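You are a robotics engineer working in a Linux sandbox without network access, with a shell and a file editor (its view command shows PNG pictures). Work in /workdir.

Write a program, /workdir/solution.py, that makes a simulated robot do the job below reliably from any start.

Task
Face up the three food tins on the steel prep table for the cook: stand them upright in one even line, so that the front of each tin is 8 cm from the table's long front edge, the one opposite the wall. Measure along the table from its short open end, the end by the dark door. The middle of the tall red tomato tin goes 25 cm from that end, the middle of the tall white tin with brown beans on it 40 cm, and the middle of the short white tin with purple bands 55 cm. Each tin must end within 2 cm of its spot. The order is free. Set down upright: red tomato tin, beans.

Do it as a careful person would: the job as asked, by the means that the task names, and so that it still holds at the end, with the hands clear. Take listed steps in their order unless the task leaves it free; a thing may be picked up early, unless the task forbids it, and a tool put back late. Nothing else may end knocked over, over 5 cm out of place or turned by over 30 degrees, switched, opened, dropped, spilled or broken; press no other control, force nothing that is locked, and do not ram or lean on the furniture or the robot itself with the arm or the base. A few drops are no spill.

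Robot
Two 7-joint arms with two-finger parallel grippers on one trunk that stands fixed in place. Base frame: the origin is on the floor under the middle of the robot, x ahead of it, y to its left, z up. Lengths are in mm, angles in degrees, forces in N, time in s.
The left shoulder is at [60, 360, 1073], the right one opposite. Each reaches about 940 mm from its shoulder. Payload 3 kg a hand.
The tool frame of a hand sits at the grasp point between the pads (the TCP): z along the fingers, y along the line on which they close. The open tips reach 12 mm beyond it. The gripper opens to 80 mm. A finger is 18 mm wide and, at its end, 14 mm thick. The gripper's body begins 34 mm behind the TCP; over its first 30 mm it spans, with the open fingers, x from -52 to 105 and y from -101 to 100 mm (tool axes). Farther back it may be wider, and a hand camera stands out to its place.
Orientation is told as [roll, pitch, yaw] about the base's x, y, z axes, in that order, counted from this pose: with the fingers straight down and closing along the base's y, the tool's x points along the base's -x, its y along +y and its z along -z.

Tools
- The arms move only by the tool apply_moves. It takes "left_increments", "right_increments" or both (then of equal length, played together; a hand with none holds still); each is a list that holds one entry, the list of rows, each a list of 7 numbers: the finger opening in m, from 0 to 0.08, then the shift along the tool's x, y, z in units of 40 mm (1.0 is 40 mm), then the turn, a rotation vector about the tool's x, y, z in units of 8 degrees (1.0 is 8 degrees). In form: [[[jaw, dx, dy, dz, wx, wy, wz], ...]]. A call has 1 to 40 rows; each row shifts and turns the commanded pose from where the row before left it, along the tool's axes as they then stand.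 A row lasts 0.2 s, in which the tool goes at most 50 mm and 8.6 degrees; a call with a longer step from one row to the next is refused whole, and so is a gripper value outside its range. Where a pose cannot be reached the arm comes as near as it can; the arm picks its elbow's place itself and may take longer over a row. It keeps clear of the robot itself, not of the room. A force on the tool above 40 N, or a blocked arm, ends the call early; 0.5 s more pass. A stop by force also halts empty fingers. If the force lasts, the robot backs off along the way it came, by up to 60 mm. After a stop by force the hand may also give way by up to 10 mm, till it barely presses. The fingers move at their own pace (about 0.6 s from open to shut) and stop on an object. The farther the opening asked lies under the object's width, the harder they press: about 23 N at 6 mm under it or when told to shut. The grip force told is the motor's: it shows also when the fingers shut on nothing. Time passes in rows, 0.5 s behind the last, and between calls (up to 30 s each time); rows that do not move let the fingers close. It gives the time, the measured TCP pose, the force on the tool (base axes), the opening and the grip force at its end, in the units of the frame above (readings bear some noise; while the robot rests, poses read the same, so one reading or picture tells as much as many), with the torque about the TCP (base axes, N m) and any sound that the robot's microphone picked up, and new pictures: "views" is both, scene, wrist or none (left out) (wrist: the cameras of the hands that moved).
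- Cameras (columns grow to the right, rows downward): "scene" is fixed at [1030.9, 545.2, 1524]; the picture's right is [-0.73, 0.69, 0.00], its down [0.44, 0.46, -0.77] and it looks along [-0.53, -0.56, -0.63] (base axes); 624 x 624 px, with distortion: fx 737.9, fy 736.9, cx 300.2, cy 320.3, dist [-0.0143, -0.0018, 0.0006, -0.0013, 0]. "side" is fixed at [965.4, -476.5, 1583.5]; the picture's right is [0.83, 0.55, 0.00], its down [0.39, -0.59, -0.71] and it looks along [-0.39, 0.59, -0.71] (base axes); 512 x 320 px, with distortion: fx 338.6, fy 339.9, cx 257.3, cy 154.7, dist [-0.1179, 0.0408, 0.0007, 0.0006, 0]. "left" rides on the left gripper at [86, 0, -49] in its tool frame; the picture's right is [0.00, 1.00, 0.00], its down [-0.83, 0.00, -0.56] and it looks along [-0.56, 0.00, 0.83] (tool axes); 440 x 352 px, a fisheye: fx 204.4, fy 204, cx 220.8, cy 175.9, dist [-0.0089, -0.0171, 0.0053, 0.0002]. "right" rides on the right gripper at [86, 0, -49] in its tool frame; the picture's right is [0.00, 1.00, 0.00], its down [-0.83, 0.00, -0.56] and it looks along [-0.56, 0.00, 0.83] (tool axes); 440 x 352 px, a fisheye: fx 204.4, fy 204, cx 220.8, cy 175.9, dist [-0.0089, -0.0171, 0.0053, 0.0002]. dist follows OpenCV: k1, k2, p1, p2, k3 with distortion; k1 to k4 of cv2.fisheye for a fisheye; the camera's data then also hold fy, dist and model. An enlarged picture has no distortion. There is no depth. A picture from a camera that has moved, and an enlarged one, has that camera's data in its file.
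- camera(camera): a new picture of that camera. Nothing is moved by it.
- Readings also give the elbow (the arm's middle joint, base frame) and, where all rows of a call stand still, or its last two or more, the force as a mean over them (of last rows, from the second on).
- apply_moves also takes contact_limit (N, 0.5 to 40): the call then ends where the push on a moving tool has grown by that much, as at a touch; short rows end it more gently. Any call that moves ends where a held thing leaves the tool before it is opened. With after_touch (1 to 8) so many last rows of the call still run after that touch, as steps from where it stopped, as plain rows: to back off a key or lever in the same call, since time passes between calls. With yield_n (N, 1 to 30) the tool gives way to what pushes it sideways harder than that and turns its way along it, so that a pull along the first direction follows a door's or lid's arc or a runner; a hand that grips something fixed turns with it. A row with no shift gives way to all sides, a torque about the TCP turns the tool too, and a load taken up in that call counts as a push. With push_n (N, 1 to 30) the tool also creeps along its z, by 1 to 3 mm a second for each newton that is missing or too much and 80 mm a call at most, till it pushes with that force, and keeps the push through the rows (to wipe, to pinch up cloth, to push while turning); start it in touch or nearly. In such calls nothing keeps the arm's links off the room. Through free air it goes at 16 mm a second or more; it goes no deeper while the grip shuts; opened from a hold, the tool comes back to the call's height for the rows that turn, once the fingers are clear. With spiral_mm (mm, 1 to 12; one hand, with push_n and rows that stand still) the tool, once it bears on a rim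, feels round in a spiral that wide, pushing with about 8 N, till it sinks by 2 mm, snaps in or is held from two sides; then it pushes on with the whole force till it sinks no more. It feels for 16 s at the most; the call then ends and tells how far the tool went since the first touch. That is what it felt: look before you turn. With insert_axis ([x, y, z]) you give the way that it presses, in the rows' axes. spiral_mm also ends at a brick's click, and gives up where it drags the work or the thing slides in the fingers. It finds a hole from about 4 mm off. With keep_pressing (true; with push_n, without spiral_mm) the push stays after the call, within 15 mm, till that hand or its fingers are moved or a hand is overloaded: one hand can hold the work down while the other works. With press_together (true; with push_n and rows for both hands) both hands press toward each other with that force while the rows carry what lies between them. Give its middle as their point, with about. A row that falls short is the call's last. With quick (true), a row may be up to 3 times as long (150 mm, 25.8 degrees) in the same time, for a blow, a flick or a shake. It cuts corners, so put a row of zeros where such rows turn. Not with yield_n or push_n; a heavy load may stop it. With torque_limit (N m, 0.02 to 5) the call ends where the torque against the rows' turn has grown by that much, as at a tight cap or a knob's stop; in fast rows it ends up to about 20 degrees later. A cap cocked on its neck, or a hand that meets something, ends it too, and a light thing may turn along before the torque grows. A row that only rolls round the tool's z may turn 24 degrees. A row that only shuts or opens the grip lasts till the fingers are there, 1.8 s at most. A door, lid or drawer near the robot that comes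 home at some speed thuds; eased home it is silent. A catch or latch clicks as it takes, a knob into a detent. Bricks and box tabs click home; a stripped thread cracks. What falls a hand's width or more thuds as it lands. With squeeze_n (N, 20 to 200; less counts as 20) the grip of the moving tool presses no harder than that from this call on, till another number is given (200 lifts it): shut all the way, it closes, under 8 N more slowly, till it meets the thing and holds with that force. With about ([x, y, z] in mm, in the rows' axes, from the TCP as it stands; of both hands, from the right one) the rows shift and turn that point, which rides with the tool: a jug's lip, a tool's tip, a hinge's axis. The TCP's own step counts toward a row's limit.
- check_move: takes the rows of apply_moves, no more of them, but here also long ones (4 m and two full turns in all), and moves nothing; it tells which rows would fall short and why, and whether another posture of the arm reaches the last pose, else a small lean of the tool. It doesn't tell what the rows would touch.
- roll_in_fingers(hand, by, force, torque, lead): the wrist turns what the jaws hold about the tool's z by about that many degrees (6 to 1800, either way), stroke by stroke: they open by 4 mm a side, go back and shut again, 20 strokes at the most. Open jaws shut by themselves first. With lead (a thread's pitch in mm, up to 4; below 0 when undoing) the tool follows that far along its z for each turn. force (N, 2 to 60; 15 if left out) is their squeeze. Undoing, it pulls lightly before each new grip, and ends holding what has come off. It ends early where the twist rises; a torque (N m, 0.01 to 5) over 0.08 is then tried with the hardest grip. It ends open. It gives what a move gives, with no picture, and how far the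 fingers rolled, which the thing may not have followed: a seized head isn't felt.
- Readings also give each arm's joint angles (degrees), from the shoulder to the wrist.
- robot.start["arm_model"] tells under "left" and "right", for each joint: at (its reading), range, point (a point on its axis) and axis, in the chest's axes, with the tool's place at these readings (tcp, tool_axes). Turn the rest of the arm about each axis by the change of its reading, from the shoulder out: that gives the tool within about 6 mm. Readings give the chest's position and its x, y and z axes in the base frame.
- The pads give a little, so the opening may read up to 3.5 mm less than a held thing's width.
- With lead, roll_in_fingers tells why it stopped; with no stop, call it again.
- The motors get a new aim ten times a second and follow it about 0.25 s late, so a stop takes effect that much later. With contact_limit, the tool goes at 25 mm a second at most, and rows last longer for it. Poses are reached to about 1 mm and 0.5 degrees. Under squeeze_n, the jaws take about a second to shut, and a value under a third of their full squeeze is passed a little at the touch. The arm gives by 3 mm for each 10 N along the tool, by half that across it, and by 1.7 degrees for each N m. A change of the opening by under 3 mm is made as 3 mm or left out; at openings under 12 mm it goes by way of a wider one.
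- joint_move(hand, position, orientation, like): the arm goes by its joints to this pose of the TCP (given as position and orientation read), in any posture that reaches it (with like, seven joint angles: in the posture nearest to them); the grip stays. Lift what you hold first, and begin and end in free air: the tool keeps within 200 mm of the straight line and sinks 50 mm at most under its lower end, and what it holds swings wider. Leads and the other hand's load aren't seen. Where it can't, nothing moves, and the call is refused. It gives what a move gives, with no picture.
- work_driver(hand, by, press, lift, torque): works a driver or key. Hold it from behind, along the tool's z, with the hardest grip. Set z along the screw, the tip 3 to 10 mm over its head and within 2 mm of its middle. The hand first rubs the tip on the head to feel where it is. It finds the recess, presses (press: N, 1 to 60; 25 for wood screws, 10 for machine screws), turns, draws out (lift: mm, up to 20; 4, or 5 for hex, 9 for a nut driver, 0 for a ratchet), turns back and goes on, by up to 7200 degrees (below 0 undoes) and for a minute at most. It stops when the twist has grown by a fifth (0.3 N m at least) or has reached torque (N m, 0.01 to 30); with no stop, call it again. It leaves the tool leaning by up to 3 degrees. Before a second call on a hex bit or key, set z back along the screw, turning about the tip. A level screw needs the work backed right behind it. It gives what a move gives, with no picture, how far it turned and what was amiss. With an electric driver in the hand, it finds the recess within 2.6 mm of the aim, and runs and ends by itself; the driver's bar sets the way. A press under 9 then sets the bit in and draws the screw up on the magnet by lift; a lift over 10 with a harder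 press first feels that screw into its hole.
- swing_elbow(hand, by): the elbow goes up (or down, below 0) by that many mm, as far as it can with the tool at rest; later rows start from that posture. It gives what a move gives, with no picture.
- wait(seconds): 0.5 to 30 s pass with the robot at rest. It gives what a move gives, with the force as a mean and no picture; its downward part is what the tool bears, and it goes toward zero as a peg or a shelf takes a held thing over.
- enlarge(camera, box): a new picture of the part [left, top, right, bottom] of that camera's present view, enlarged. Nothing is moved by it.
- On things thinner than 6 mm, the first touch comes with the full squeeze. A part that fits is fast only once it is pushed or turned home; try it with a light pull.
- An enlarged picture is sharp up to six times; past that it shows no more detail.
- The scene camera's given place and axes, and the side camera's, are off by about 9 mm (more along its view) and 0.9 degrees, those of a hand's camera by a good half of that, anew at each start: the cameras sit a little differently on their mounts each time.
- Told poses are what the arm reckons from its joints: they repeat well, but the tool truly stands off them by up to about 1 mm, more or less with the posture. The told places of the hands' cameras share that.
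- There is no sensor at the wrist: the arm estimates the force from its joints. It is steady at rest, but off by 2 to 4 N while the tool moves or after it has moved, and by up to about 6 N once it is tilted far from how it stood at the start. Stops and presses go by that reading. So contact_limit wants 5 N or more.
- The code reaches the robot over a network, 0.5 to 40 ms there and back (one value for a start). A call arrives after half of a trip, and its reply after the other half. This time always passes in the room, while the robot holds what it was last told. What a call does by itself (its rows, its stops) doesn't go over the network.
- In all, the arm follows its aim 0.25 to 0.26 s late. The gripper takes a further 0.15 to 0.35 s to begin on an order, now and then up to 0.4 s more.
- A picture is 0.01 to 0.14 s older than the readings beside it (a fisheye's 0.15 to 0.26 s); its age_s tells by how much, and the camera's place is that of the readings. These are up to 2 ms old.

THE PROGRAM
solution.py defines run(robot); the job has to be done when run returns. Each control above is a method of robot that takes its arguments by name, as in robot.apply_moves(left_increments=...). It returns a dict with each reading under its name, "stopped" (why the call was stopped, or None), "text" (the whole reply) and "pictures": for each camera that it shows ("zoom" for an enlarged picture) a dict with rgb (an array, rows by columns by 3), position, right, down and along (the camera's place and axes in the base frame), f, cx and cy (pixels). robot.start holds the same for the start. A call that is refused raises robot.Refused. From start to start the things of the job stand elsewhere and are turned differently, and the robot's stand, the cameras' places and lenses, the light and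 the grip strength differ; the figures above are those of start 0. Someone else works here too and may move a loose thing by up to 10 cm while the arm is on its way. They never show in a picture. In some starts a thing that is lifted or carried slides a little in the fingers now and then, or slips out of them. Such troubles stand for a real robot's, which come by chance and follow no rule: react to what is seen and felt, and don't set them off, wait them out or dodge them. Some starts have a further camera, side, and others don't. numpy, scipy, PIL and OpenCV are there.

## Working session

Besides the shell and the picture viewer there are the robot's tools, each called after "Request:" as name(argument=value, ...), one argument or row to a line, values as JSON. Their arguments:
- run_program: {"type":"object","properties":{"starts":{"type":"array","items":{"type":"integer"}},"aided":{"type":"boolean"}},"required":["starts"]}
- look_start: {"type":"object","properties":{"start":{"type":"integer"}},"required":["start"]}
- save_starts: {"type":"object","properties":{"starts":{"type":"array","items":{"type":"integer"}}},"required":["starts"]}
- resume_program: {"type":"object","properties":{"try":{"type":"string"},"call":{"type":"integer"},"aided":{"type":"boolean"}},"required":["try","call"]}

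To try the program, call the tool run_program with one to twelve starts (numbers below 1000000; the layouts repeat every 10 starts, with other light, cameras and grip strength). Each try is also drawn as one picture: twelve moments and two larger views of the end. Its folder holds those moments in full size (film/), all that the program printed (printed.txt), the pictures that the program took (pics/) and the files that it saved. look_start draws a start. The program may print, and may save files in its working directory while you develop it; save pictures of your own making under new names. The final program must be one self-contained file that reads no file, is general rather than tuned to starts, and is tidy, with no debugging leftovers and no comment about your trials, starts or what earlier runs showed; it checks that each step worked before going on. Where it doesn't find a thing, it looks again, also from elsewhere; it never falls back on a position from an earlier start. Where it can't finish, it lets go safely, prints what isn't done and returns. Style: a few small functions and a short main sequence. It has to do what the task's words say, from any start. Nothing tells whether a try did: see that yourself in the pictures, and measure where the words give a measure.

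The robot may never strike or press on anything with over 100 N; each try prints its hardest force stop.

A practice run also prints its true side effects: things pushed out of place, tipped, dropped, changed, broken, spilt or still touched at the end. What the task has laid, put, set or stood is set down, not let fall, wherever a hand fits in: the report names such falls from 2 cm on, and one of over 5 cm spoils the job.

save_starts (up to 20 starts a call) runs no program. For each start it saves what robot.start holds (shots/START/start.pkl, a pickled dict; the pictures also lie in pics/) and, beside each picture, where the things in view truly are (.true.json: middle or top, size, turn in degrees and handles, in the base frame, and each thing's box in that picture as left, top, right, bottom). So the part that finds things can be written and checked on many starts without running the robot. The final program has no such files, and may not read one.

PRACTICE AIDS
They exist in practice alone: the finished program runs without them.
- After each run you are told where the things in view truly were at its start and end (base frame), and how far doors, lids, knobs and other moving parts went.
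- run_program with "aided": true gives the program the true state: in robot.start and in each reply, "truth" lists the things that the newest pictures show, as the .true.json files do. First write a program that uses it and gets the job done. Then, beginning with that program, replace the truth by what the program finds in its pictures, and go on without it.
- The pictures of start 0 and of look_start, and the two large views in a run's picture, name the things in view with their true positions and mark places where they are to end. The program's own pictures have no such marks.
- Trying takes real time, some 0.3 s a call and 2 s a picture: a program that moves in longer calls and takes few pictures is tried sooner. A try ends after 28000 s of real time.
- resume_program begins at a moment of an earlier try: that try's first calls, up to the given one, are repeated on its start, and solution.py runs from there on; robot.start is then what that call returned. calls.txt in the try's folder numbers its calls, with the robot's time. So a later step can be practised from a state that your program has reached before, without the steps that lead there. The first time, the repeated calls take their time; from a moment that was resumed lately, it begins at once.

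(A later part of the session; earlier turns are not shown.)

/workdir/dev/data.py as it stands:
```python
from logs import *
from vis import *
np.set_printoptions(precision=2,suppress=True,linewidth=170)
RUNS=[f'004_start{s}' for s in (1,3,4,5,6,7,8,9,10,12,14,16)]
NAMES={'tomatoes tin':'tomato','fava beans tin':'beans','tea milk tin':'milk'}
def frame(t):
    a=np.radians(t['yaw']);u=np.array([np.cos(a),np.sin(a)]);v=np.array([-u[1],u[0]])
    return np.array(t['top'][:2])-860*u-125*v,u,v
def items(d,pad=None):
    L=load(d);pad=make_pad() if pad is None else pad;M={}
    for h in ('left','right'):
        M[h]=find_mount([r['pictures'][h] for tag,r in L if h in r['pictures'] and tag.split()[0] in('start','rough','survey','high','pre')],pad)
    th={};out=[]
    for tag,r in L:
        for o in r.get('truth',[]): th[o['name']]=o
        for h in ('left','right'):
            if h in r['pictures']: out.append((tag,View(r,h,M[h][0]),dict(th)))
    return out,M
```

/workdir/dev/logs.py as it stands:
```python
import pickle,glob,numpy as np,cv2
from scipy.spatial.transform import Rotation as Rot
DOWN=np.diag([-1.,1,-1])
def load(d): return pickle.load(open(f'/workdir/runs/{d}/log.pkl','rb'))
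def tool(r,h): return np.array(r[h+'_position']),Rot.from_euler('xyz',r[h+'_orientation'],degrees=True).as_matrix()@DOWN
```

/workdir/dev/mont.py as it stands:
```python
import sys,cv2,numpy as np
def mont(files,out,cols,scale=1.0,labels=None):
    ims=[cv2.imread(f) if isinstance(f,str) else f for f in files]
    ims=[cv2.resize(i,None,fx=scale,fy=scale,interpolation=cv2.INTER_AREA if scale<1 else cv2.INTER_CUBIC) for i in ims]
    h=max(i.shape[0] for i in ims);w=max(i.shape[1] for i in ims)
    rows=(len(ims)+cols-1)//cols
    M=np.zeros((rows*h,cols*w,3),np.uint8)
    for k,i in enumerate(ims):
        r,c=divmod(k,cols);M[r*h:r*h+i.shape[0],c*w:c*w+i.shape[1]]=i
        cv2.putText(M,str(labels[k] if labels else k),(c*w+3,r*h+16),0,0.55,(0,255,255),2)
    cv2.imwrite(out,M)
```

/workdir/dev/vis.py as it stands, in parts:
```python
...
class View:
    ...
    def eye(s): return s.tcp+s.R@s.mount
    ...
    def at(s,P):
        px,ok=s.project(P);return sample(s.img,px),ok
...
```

View /workdir/dev/m.png

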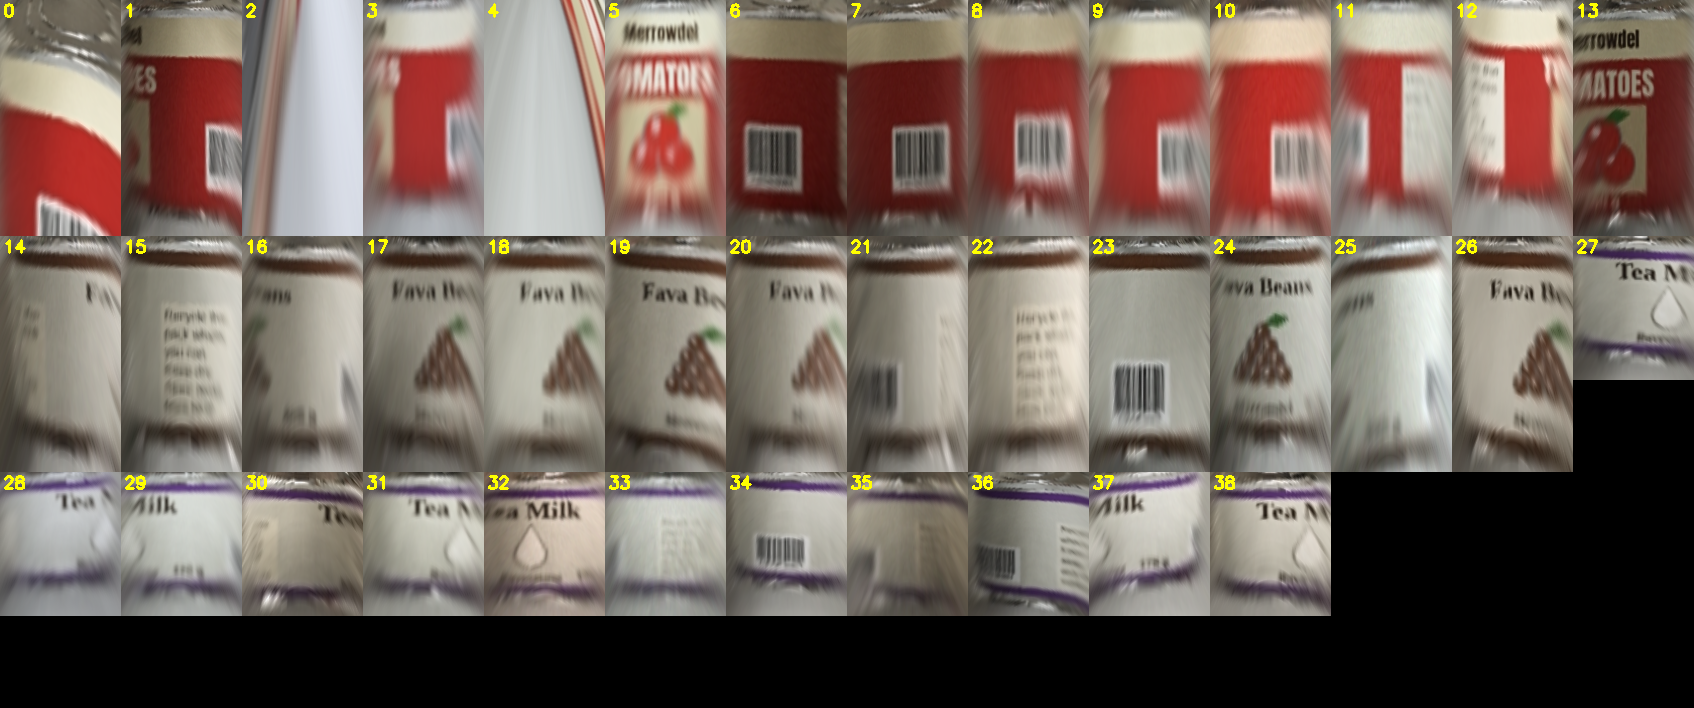

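View /workdir/dev/m2.png

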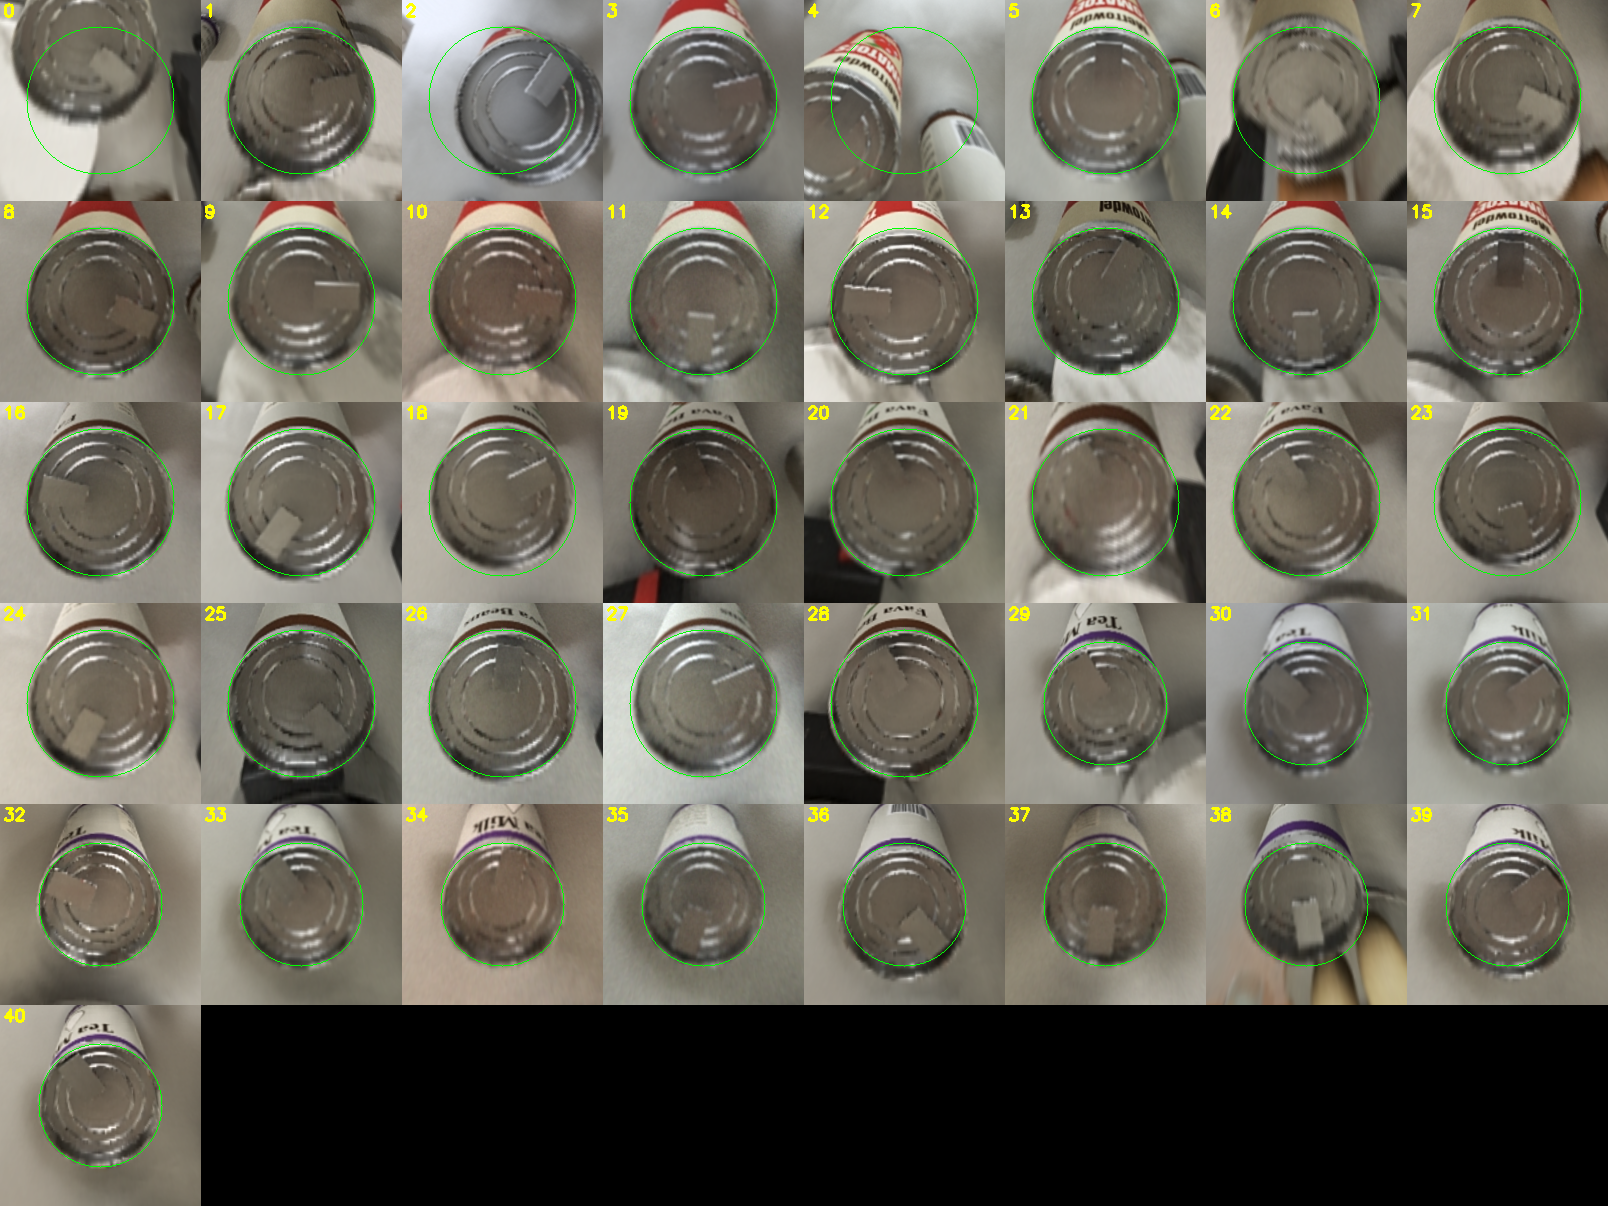

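```bash
cd /workdir/dev; python3 -c "
from data import *
from mont import *
import pickle
D={d:items(d) for d in RUNS};pickle.dump(D,open('cache.pkl','wb'))
prof={}
for d,(I,M) in D.items():
    for tag,v,th in I:
        if tag.startswith('shut'):
            n=tag[5:];o=th[n];c=np.array(o['centre'][:2]);r=o['size'][0]/2;H=o['size'][2]
            a0=np.arctan2(*(v.eye[:2]-c)[::-1]);a=a0+np.radians(np.arange(-50,51,1));z=np.arange(H+5,-5,-.5)
            P=np.stack(np.broadcast_arrays(c[0]+(r-.7)*np.cos(a),c[1]+(r-.7)*np.sin(a),860+z[:,None]),-1)
            prof.setdefault(n,[]).append(v.at(P)[0])
for n,p in prof.items():
    m=np.median(np.median(p,2),0);H=(len(m))/2-10
    print(n);print([(H+5-i/2,)+tuple((np.exp(m[i])-12).round().astype(int).tolist()) for i in range(0,len(m),2) if i<70 or i>len(m)-50])
mont([(np.exp(i)-12).astype(np.uint8)[...,::-1].copy() for p in prof.values() for i in p[:12]],'m.png',12,1.3)
"
```

```text
tomatoes tin
[(113.0, 97, 93, 88), (112.0, 104, 99, 88), (111.0, 98, 96, 87), (110.0, 101, 95, 86), (109.0, 109, 106, 95), (108.0, 122, 120, 115), (107.0, 118, 114, 109), (106.0, 115, 113, 108), (105.0, 136, 134, 129), (104.0, 153, 151, 144), (103.0, 185, 176, 147), (102.0, 187, 178, 149), (101.0, 187, 179, 150), (100.0, 185, 179, 149), (99.0, 186, 180, 151), (98.0, 184, 175, 146), (97.0, 171, 164, 137), (96.0, 172, 165, 138), (95.0, 173, 167, 140), (94.0, 174, 166, 140), (93.0, 176, 170, 143), (92.0, 176, 170, 144), (91.0, 190, 186, 158), (90.0, 193, 188, 160), (89.0, 201, 194, 167), (88.0, 202, 195, 168), (87.0, 203, 195, 166), (86.0, 206, 190, 160), (85.0, 188, 158, 128), (84.0, 168, 125, 100), (83.0, 152, 43, 37), (82.0, 151, 36, 30), (81.0, 153, 36, 31), (80.0, 156, 36, 31), (79.0, 160, 38, 32), (19.0, 159, 77, 64), (18.0, 158, 58, 51), (17.0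, 151, 46, 41), (16.0, 146, 41, 35), (15.0, 144, 40, 35), (14.0, 145, 40, 35), (13.0, 145, 40, 36), (12.0, 142, 40, 35), (11.0, 136, 41, 35), (10.0, 129, 43, 38), (9.0, 121, 48, 42), (8.0, 115, 55, 48), (7.0, 105, 63, 56), (6.0, 105, 70, 63), (5.0, 106, 82, 78), (4.0, 114, 94, 88), (3.0, 118, 107, 101), (2.0, 126, 120, 115), (1.0, 136, 132, 126), (0.0, 142, 141, 134), (-1.0, 143, 143, 139), (-2.0, 144, 144, 139), (-3.0, 145, 144, 140), (-4.0, 146, 145, 141)]
fava beans tin
[(113.0, 99, 93, 83), (112.0, 101, 95, 84), (111.0, 98, 93, 84), (110.0, 101, 95, 86), (109.0, 103, 97, 87), (108.0, 123, 118, 110), (107.0, 129, 124, 117), (106.0, 127, 125, 118), (105.0, 129, 130, 124), (104.0, 130, 128, 122), (103.0, 72, 48, 37), (102.0, 62, 38, 26), (101.0, 63, 39, 26), (100.0, 64, 39, 26), (99.0, 63, 38, 26), (98.0, 65, 39, 26), (97.0, 66, 41, 27), (96.0, 75, 53, 39), (95.0, 147, 140, 127), (94.0, 150, 146, 133), (93.0, 149, 144, 131), (92.0, 148, 145, 132), (91.0, 150, 145, 133), (90.0, 150, 146, 133), (89.0, 149, 146, 133), (88.0, 142, 140, 127), (87.0, 145, 142, 129), (86.0, 142, 139, 126), (85.0, 142, 139, 126), (84.0, 140, 137, 124), (83.0, 141, 138, 126), (82.0, 143, 140, 128), (81.0, 143, 140, 128), (80.0, 148, 145, 132), (79.0, 151, 148, 134), (19.0, 145, 140, 128), (18.0, 146, 141, 130), (17.0, 146, 140, 125), (16.0, 138, 130, 119), (15.0, 119, 111, 102), (14.0, 97, 86, 75), (13.0, 79, 66, 55), (12.0, 64, 50, 37), (11.0, 59, 44, 34), (10.0, 60, 47, 37), (9.0, 64, 52, 41), (8.0, 69, 58, 48), (7.0, 74, 65, 56), (6.0, 80, 73, 65), (5.0, 88, 83, 76), (4.0, 98, 93, 85), (3.0, 105, 101, 95), (2.0, 115, 111, 106), (1.0, 125, 123, 117), (0.0, 131, 129, 123), (-1.0, 134, 132, 126), (-2.0, 137, 135, 129), (-3.0, 139, 136, 131), (-4.0, 140, 138, 132)]
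tea milk tin
[(67.0, 98, 92, 84), (66.0, 97, 91, 84), (65.0, 106, 98, 85), (64.0, 102, 99, 88), (63.0, 99, 95, 86), (62.0, 112, 109, 96), (61.0, 120, 116, 108), (60.0, 130, 128, 121), (59.0, 126, 125, 121), (58.0, 127, 125, 126), (57.0, 66, 44, 82), (56.0, 64, 37, 80), (55.0, 64, 37, 79), (54.0, 69, 47, 84), (53.0, 135, 128, 128), (52.0, 146, 140, 126), (51.0, 130, 128, 114), (50.0, 130, 128, 115), (49.0, 131, 128, 117), (48.0, 127, 124, 111), (47.0, 128, 125, 112), (46.0, 128, 125, 112), (45.0, 129, 126, 113), (44.0, 130, 126, 114), (43.0, 144, 139, 125), (42.0, 154, 147, 133), (41.0, 152, 145, 132), (40.0, 151, 144, 132), (39.0, 149, 144, 131), (38.0, 149, 144, 131), (37.0, 151, 144, 131), (36.0, 151, 142, 129), (35.0, 150, 142, 128), (34.0, 150, 141, 128), (33.0, 151, 143, 128), (19.0, 143, 137, 123), (18.0, 146, 140, 126), (17.0, 134, 128, 121), (16.0, 127, 119, 108), (15.0, 121, 115, 105), (14.0, 119, 118, 109), (13.0, 115, 114, 104), (12.0, 125, 120, 115), (11.0, 118, 106, 105), (10.0, 82, 65, 86), (9.0, 65, 41, 67), (8.0, 60, 42, 69), (7.0, 68, 56, 74), (6.0, 79, 71, 77), (5.0, 88, 85, 84), (4.0, 91, 90, 85), (3.0, 88, 88, 81), (2.0, 89, 87, 80), (1.0, 103, 102, 97), (0.0, 115, 112, 108), (-1.0, 118, 116, 111), (-2.0, 122, 121, 117), (-3.0, 127, 126, 122), (-4.0, 131, 130, 125)]
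```

View /workdir/dev/m.png

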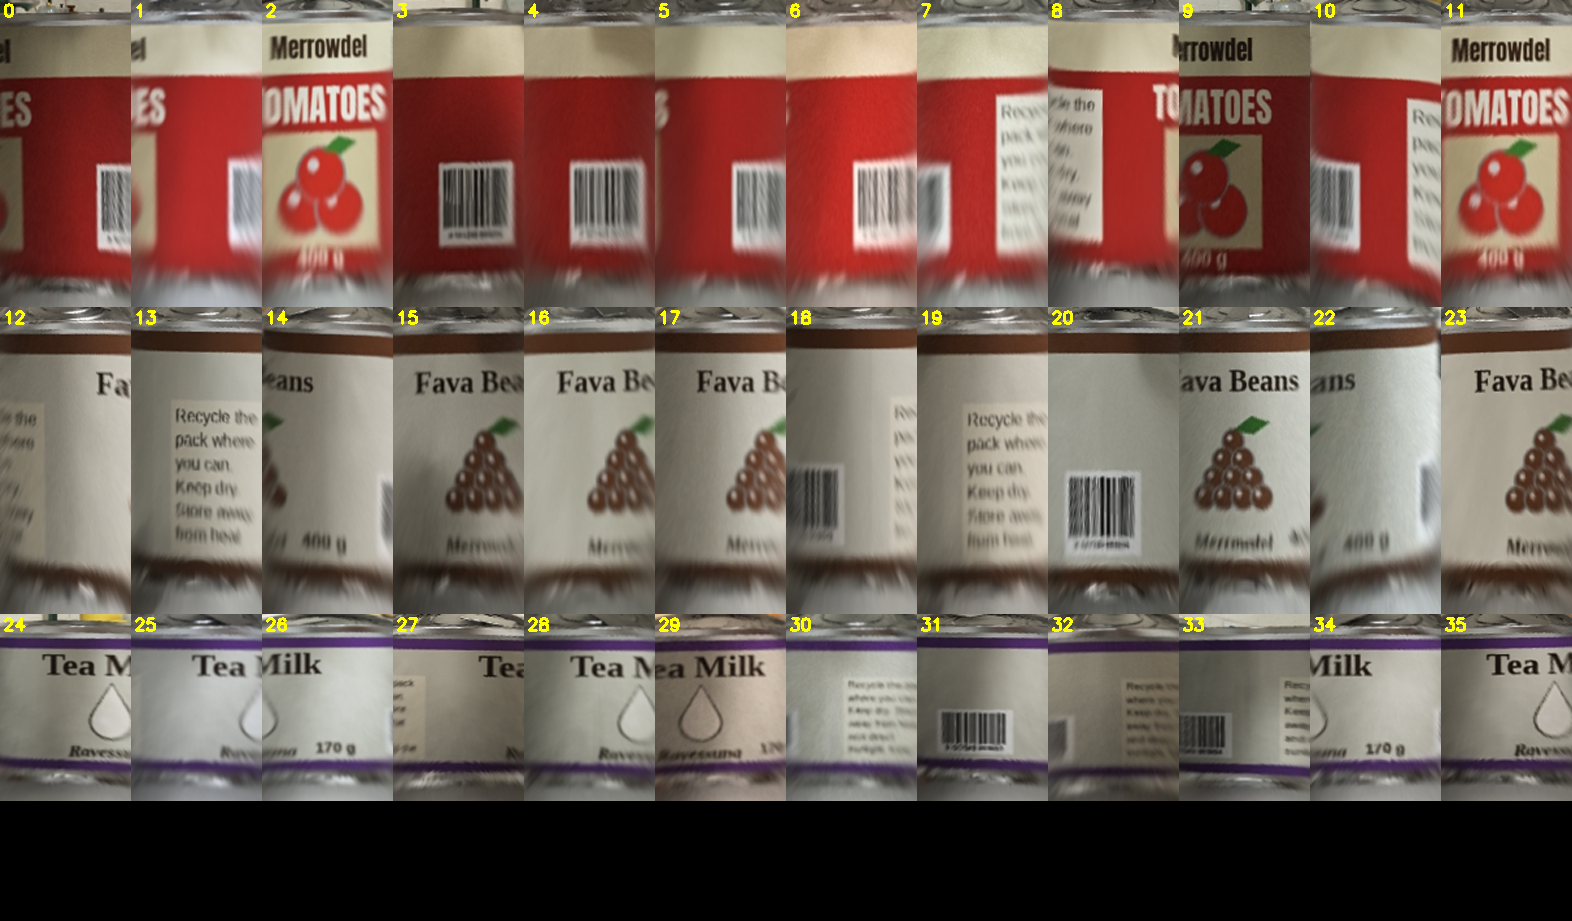

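```bash
cd /workdir; ls; ls dev runs; cat dev/vis.py; cat dev/data.py; cat dev/logs.py; cat dev/mont.py
```

```text
dev
pics
runs
shots
solution.py
start0
dev:
cache.pkl
collect2.py
data.py
logs.py
m.png
m2.png
m_left.png
m_right.png
m_scene.png
m_side.png
mont.py
pad.py
padmean.npy
truth.py
vis.py

runs:
002_start16
003_start0
003_start2
004_start1
004_start10
004_start12
004_start14
004_start16
004_start3
004_start4
004_start5
004_start6
004_start7
004_start8
004_start9
import numpy as np, cv2
from scipy.optimize import minimize
from scipy.spatial.transform import Rotation
DOWN=np.diag([-1.,1,-1])
TABLE_Z=860.
MOUNT=np.array([86.,0,-49]);s_,c_=np.sin(np.radians(34.2)),np.cos(np.radians(34.2))
AXES=np.array([[0,-c_,-s_],[1,0,0],[0,-s_,c_]])
def lens(pic,q):
    r=np.hypot(q[...,0],q[...,1])+1e-9;a=np.arctan2(r,q[...,2]);k=pic['dist'];b=a*a
    s=a*(1+b*(k[0]+b*(k[1]+b*(k[2]+b*k[3]))))/r
    return np.stack([pic['cx']+pic['f']*s*q[...,0],pic['cy']+pic['fy']*s*q[...,1]],-1)
def sample(img,px):
    flat=px.reshape(-1,2).astype(np.float32);n=len(flat)
    flat=np.resize(flat,(-(-n//1024),1024,2))
    out=cv2.remap(img,flat,None,cv2.INTER_LINEAR,borderMode=cv2.BORDER_REPLICATE)
    return out.reshape(-1,*img.shape[2:])[:n].reshape(px.shape[:-1]+img.shape[2:])
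class View:
    def __init__(s,r,h,mount=MOUNT):
        s.pic=r['pictures'][h];s.hand=h;s.mount=mount
        s.tcp=np.array(r[h+'_position']);s.R=Rotation.from_euler('xyz',r[h+'_orientation'],degrees=True).as_matrix()@DOWN
        s.img=np.log(s.pic['rgb'].astype(np.float32)+12)
    @property
    def eye(s): return s.tcp+s.R@s.mount
    def project(s,P):
        d=(P-s.eye)@s.R;px=lens(s.pic,d@AXES)
        k=-s.mount[0]/np.minimum(d[...,0],-1e-6);y=s.mount[1]+k*d[...,1];z=s.mount[2]+k*d[...,2]
        hid=(k<1)&((z<-20)|((z<17)&(abs(y)>33)&(abs(y)<105)))
        h,w=s.img.shape[:2]
        ok=~hid&(np.hypot(px[...,0]-w/2,px[...,1]-h/2)<w/2-5)&(px[...,1]>2)&(px[...,1]<h-3)
        return px,ok
    def at(s,P):
        px,ok=s.project(P);return sample(s.img,px),ok
PAD=None
def pad_outline(pad):
    a=np.roll(pad,-1,0)-pad;t=np.array([.2,.5,.8])[:,None,None]
    return (pad+t*a).reshape(-1,3),np.tile(a,(3,1))
def find_mount(pics,pad):
    img=np.log(np.max([cv2.GaussianBlur(p['rgb'].astype(np.float32).mean(2),(0,0),.8) for p in pics],0)+20)
    pts,tang=pad_outline(pad);n=np.cross(tang,AXES[:,2]);n*=0.6/np.linalg.norm(n,axis=1,keepdims=True)
    both=np.stack([pts+n,pts-n]);both=np.concatenate([both,both*[1,-1,1]],1)
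    def score(m):
        v=sample(img,lens(pics[0],(both[:,None]-np.atleast_2d(m)[None,:,None])@AXES))
        return np.tanh(2*(v[0]-v[1])).mean(1)
    g=MOUNT+np.mgrid[-12:12.1:1,-12:12.1:1,-18:18.1:3].reshape(3,-1).T@AXES.T
    m=g[np.argmax(score(g))]
    for step in (.5,.15):
        g=m+step*np.mgrid[-4:5,-4:5,-4:5].reshape(3,-1).T;sc=score(g);m=g[np.argmax(sc)]
    return m,sc.max()
def make_pad(row=259.3,Z=88.,half=86.5):
    o=np.array([(-8.4,-19.8),(9.1,-17.6),(10.1,-11.8),(13.7,-6.3),(13,5.3),(10.3,8.3),(10.9,13.7),(9.3,21.6),(-3.8,19.9),(-16.5,1.8)])*half/82.5+[-half,row-175.9]
    K=np.array([[204.4,0,0],[0,204,0],[0,0,1]]);u=cv2.fisheye.undistortPoints(o[None],K,np.array([-0.0089,-0.0171,0.0053,0.0002]))[0]
    ray=np.c_[u,np.ones(len(u))];c=ray.mean(0);c*=Z
    ray*=((c@c)/(ray@c))[:,None]
    return MOUNT+ray@AXES.T
from logs import *
from vis import *
np.set_printoptions(precision=2,suppress=True,linewidth=170)
RUNS=[f'004_start{s}' for s in (1,3,4,5,6,7,8,9,10,12,14,16)]
NAMES={'tomatoes tin':'tomato','fava beans tin':'beans','tea milk tin':'milk'}
def frame(t):
    a=np.radians(t['yaw']);u=np.array([np.cos(a),np.sin(a)]);v=np.array([-u[1],u[0]])
    return np.array(t['top'][:2])-860*u-125*v,u,v
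def items(d,pad=None):
    L=load(d);pad=make_pad() if pad is None else pad;M={}
    for h in ('left','right'):
        M[h]=find_mount([r['pictures'][h] for tag,r in L if h in r['pictures'] and tag.split()[0] in('start','rough','survey','high','pre')],pad)
    th={};out=[]
    for tag,r in L:
        for o in r.get('truth',[]): th[o['name']]=o
        for h in ('left','right'):
            if h in r['pictures']: out.append((tag,View(r,h,M[h][0]),dict(th)))
    return out,M
import pickle,glob,numpy as np,cv2
from scipy.spatial.transform import Rotation as Rot
DOWN=np.diag([-1.,1,-1])
def load(d): return pickle.load(open(f'/workdir/runs/{d}/log.pkl','rb'))
def tool(r,h): return np.array(r[h+'_position']),Rot.from_euler('xyz',r[h+'_orientation'],degrees=True).as_matrix()@DOWN
import sys,cv2,numpy as np
def mont(files,out,cols,scale=1.0,labels=None):
    ims=[cv2.imread(f) if isinstance(f,str) else f for f in files]
    ims=[cv2.resize(i,None,fx=scale,fy=scale,interpolation=cv2.INTER_AREA if scale<1 else cv2.INTER_CUBIC) for i in ims]
    h=max(i.shape[0] for i in ims);w=max(i.shape[1] for i in ims)
    rows=(len(ims)+cols-1)//cols
    M=np.zeros((rows*h,cols*w,3),np.uint8)
    for k,i in enumerate(ims):
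        r,c=divmod(k,cols);M[r*h:r*h+i.shape[0],c*w:c*w+i.shape[1]]=i
        cv2.putText(M,str(labels[k] if labels else k),(c*w+3,r*h+16),0,0.55,(0,255,255),2)
    cv2.imwrite(out,M)
```

```bash
cd /workdir; cat solution.py; cat dev/truth.py; ls runs/004_start1; ls runs/004_start1/pics | head -50
```

```text
import pickle, time
import numpy as np
from scipy.spatial.transform import Rotation as Rot
DOWN=np.diag([-1.,1,-1])
LOG=[]
def ori(yaw,tilt): return Rot.from_euler('ZY',[yaw,-tilt],degrees=True).as_matrix()@DOWN
class A:
    def __init__(s,robot): s.r=robot; s.now=robot.start; s.jaw={'left':.08,'right':.08}; s.truth={}; s.note(robot.start,'start')
    def note(s,r,tag):
        if 'left_position' in r: s.now=r
        t=r.get('truth')
        if t:
            for o in (t['things'] if isinstance(t,dict) else t): s.truth[o['name']]=o
        LOG.append((tag,r)); return r
    def pose(s,h): return np.array(s.now[h+'_position']),Rot.from_euler('xyz',s.now[h+'_orientation'],degrees=True).as_matrix()@DOWN
    def rows(s,h,p1,R1,step=40,turn=8):
        p,R=s.pose(h);d=np.array(p1)-p;w=Rot.from_matrix(R.T@R1).as_rotvec()
        n=int(max(1,np.ceil(np.linalg.norm(d)/step),np.ceil(np.degrees(np.linalg.norm(w))/turn)));out=[]
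        for i in range(n):
            out.append([s.jaw[h],*(R.T@d/n/40),*(np.degrees(w)/n/8)]);R=R@Rot.from_rotvec(w/n).as_matrix()
        return [[float(x) for x in r] for r in out]
    def go(s,h,p,R,tag,step=40,**k):
        r=s.note(s.r.apply_moves(**{h+'_increments':[s.rows(h,p,R,step)]},**k),tag)
        q,Q=s.pose(h);print(tag,h,'t',r['t'],'err',(q-p).round(1),np.degrees(Rot.from_matrix(Q.T@R).as_rotvec()).round(1),r['stopped'],r[h+'_force'],r[h+'_wrist_torque'],r[h+'_opening'],r[h+'_finger_force'],r[h+'_joint angles'])
        return r
def run(robot):
    a=A(robot)
    try: main(a,robot)
    finally: pickle.dump(LOG,open('log.pkl','wb'))
def main(a,robot):
    t=a.truth['front of the prep table'];al=np.radians(t['yaw']);U=np.array([np.cos(al),np.sin(al)]);V=np.array([-U[1],U[0]]);C=np.array(t['top'][:2])-860*U-125*V
    W=lambda u,v,z:np.r_[C+u*U+v*V,z];yv=t['yaw']+90
    SH={'left':np.array([60,360]),'right':np.array([60,-360])}
    home={}
    for h in SH:
        p,R=a.pose(h);p[2]=1230;a.go(h,p,DOWN,'raise');sg=np.sign(SH[h][1]);home[h]=np.array([300,sg*480,1250])
    for h in ('right','left') if a.pose('left')[0][1]<100 else ('left','right'):
        a.go(h,home[h],DOWN,'park')
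    for h in SH:
        a.go(h,[520,np.sign(SH[h][1])*250,1250],ori(0,-15),'rough',views='wrist');a.go(h,home[h],DOWN,'park')
    last=None
    for u in (130,440,750):
        p=W(u,110,1130);h=min(SH,key=lambda h:np.linalg.norm(p[:2]-SH[h]))
        if last and last!=h: a.go(last,home[last],DOWN,'park')
        d=p[:2]-SH[h];p[:2]=SH[h]+d*min(1,690/np.linalg.norm(d))
        a.go(h,p,ori(yv,-10),'survey',views='wrist');last=h
    for n,g,H in (('tomatoes tin',(250,117),108),('fava beans tin',(400,117),108),('tea milk tin',(550,111),62)):
      for k in range(3):
        G=W(*g,0)[:2];c=np.array(a.truth[n]['centre'][:2])
        if np.linalg.norm(c-G)<10 or a.truth[n]['tilt']>5: break
        h=min(SH,key=lambda h:max(np.linalg.norm(c-SH[h]),np.linalg.norm(G-SH[h])))
        if last and last!=h: a.go(last,home[last],DOWN,'park')
        last=h
        far=max(np.linalg.norm(c-SH[h]),np.linalg.norm(G-SH[h]));tilt=float(np.clip((far-770)/3.2,0,30))
        yaw=np.degrees(np.arctan2(*(c-SH[h])[::-1]));yg=np.degrees(np.arctan2(*(G-SH[h])[::-1]))
        if n=='tea milk tin': yg=yv
        top=860+H
        a.go(h,np.r_[c,1060],ori(yaw,tilt),'high '+n,views='wrist')
        c0=c;c=np.array(a.truth[n]['centre'][:2])
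        if np.linalg.norm(c-c0)>4: print('MOVED',n,c0,c);continue
        a.go(h,np.r_[c,top+35],ori(yaw,tilt),'pre '+n,views='wrist')
        c0=c;c=np.array(a.truth[n]['centre'][:2])
        if np.linalg.norm(c-c0)>4: print('MOVED',n,c0,c);a.go(h,np.r_[c0,1060],ori(yaw,tilt),'back');continue
        d=(30-(37 if H>100 else 31)*np.sin(np.radians(tilt)))/np.cos(np.radians(tilt))-3
        r=a.go(h,np.r_[c,top-d],ori(yaw,tilt),'down '+n,step=10,contact_limit=8)
        if r['stopped']: print('BUMP');a.go(h,np.r_[c,1060],ori(yaw,tilt),'back',views='wrist');continue
        a.jaw[h]=0.;r=a.go(h,*a.pose(h),'shut '+n,views='wrist')
        steps=[(np.r_[c,top-d+25],yaw,10)]
        if n=='tomatoes tin': steps+=[(W(520,90,top-d+25),yaw,20),(W(380,90,top-d+25),yg,20)]
        steps+=[(np.r_[G,top-d+25],yg,20)]
        for j,(p,y,st) in enumerate(steps):
            r=a.go(h,p,ori(y,tilt),'carry '+n,step=st,views='wrist' if j==len(steps)-1 else 'none')
            if r['stopped'] or r[h+'_opening']<50: print('SLIP',r['text']);break
        else: r=a.go(h,np.r_[G,top-d-6],ori(yg,tilt),'set '+n,step=3,contact_limit=6)
        a.jaw[h]=0.08;p,R=a.pose(h);a.go(h,p,R,'open '+n)
        a.go(h,np.r_[p[:2],1060],R,'up '+n,step=25,views='wrist')
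        print(a.truth[n])
    a.go(last,home[last],DOWN,'park')
import pickle,json,glob,numpy as np
def things(s):
    seen={}
    for f in glob.glob(f'/workdir/shots/{s}/pics/*.true.json'):
        for o in json.load(open(f))['things']: seen[o['name']]=o
    return seen
def frame(th):
    t=th['front of the prep table'];a=np.radians(t['yaw'])
    u=np.array([np.cos(a),np.sin(a)]);v=np.array([-u[1],u[0]])
    return np.array(t['top'][:2])-860*u-125*v,u,v
calls.txt
film
film.png
log.pkl
pics
printed.txt
solution.py
000_left.json
000_left.png
000_right.json
000_right.png
000_scene.json
000_scene.png
000_side.json
000_side.png
006_left.json
006_left.png
009_right.json
009_right.png
012_left.json
012_left.png
014_left.json
014_left.png
017_right.json
017_right.png
018_right.json
018_right.png
020_right.json
020_right.png
024_left.json
024_left.png
026_left.json
026_left.png
028_left.json
028_left.png
034_left.json
034_left.png
038_left.json
038_left.png
039_left.json
039_left.png
040_left.json
040_left.png
043_left.json
043_left.png
045_left.json
045_left.png
049_left.json
049_left.png
052_right.json
052_right.png
053_right.json
053_right.png
056_right.json
056_right.png
059_right.json
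059_right.png
```

```bash
cd /workdir/dev; cat > t1.py <<'E'
import pickle,cv2
from data import *
from mont import mont
C=pickle.load(open('cache.pkl','rb'))
for run in ('004_start1','004_start5'):
    it,M=C[run]
    mont([v.pic['rgb'][...,::-1].copy() for t,v,_ in it][:16],f'm_{run[-1]}.png',4,1.0,[t+' '+v.hand for t,v,_ in it])
E
python t1.py
```

```text
(no output)
```

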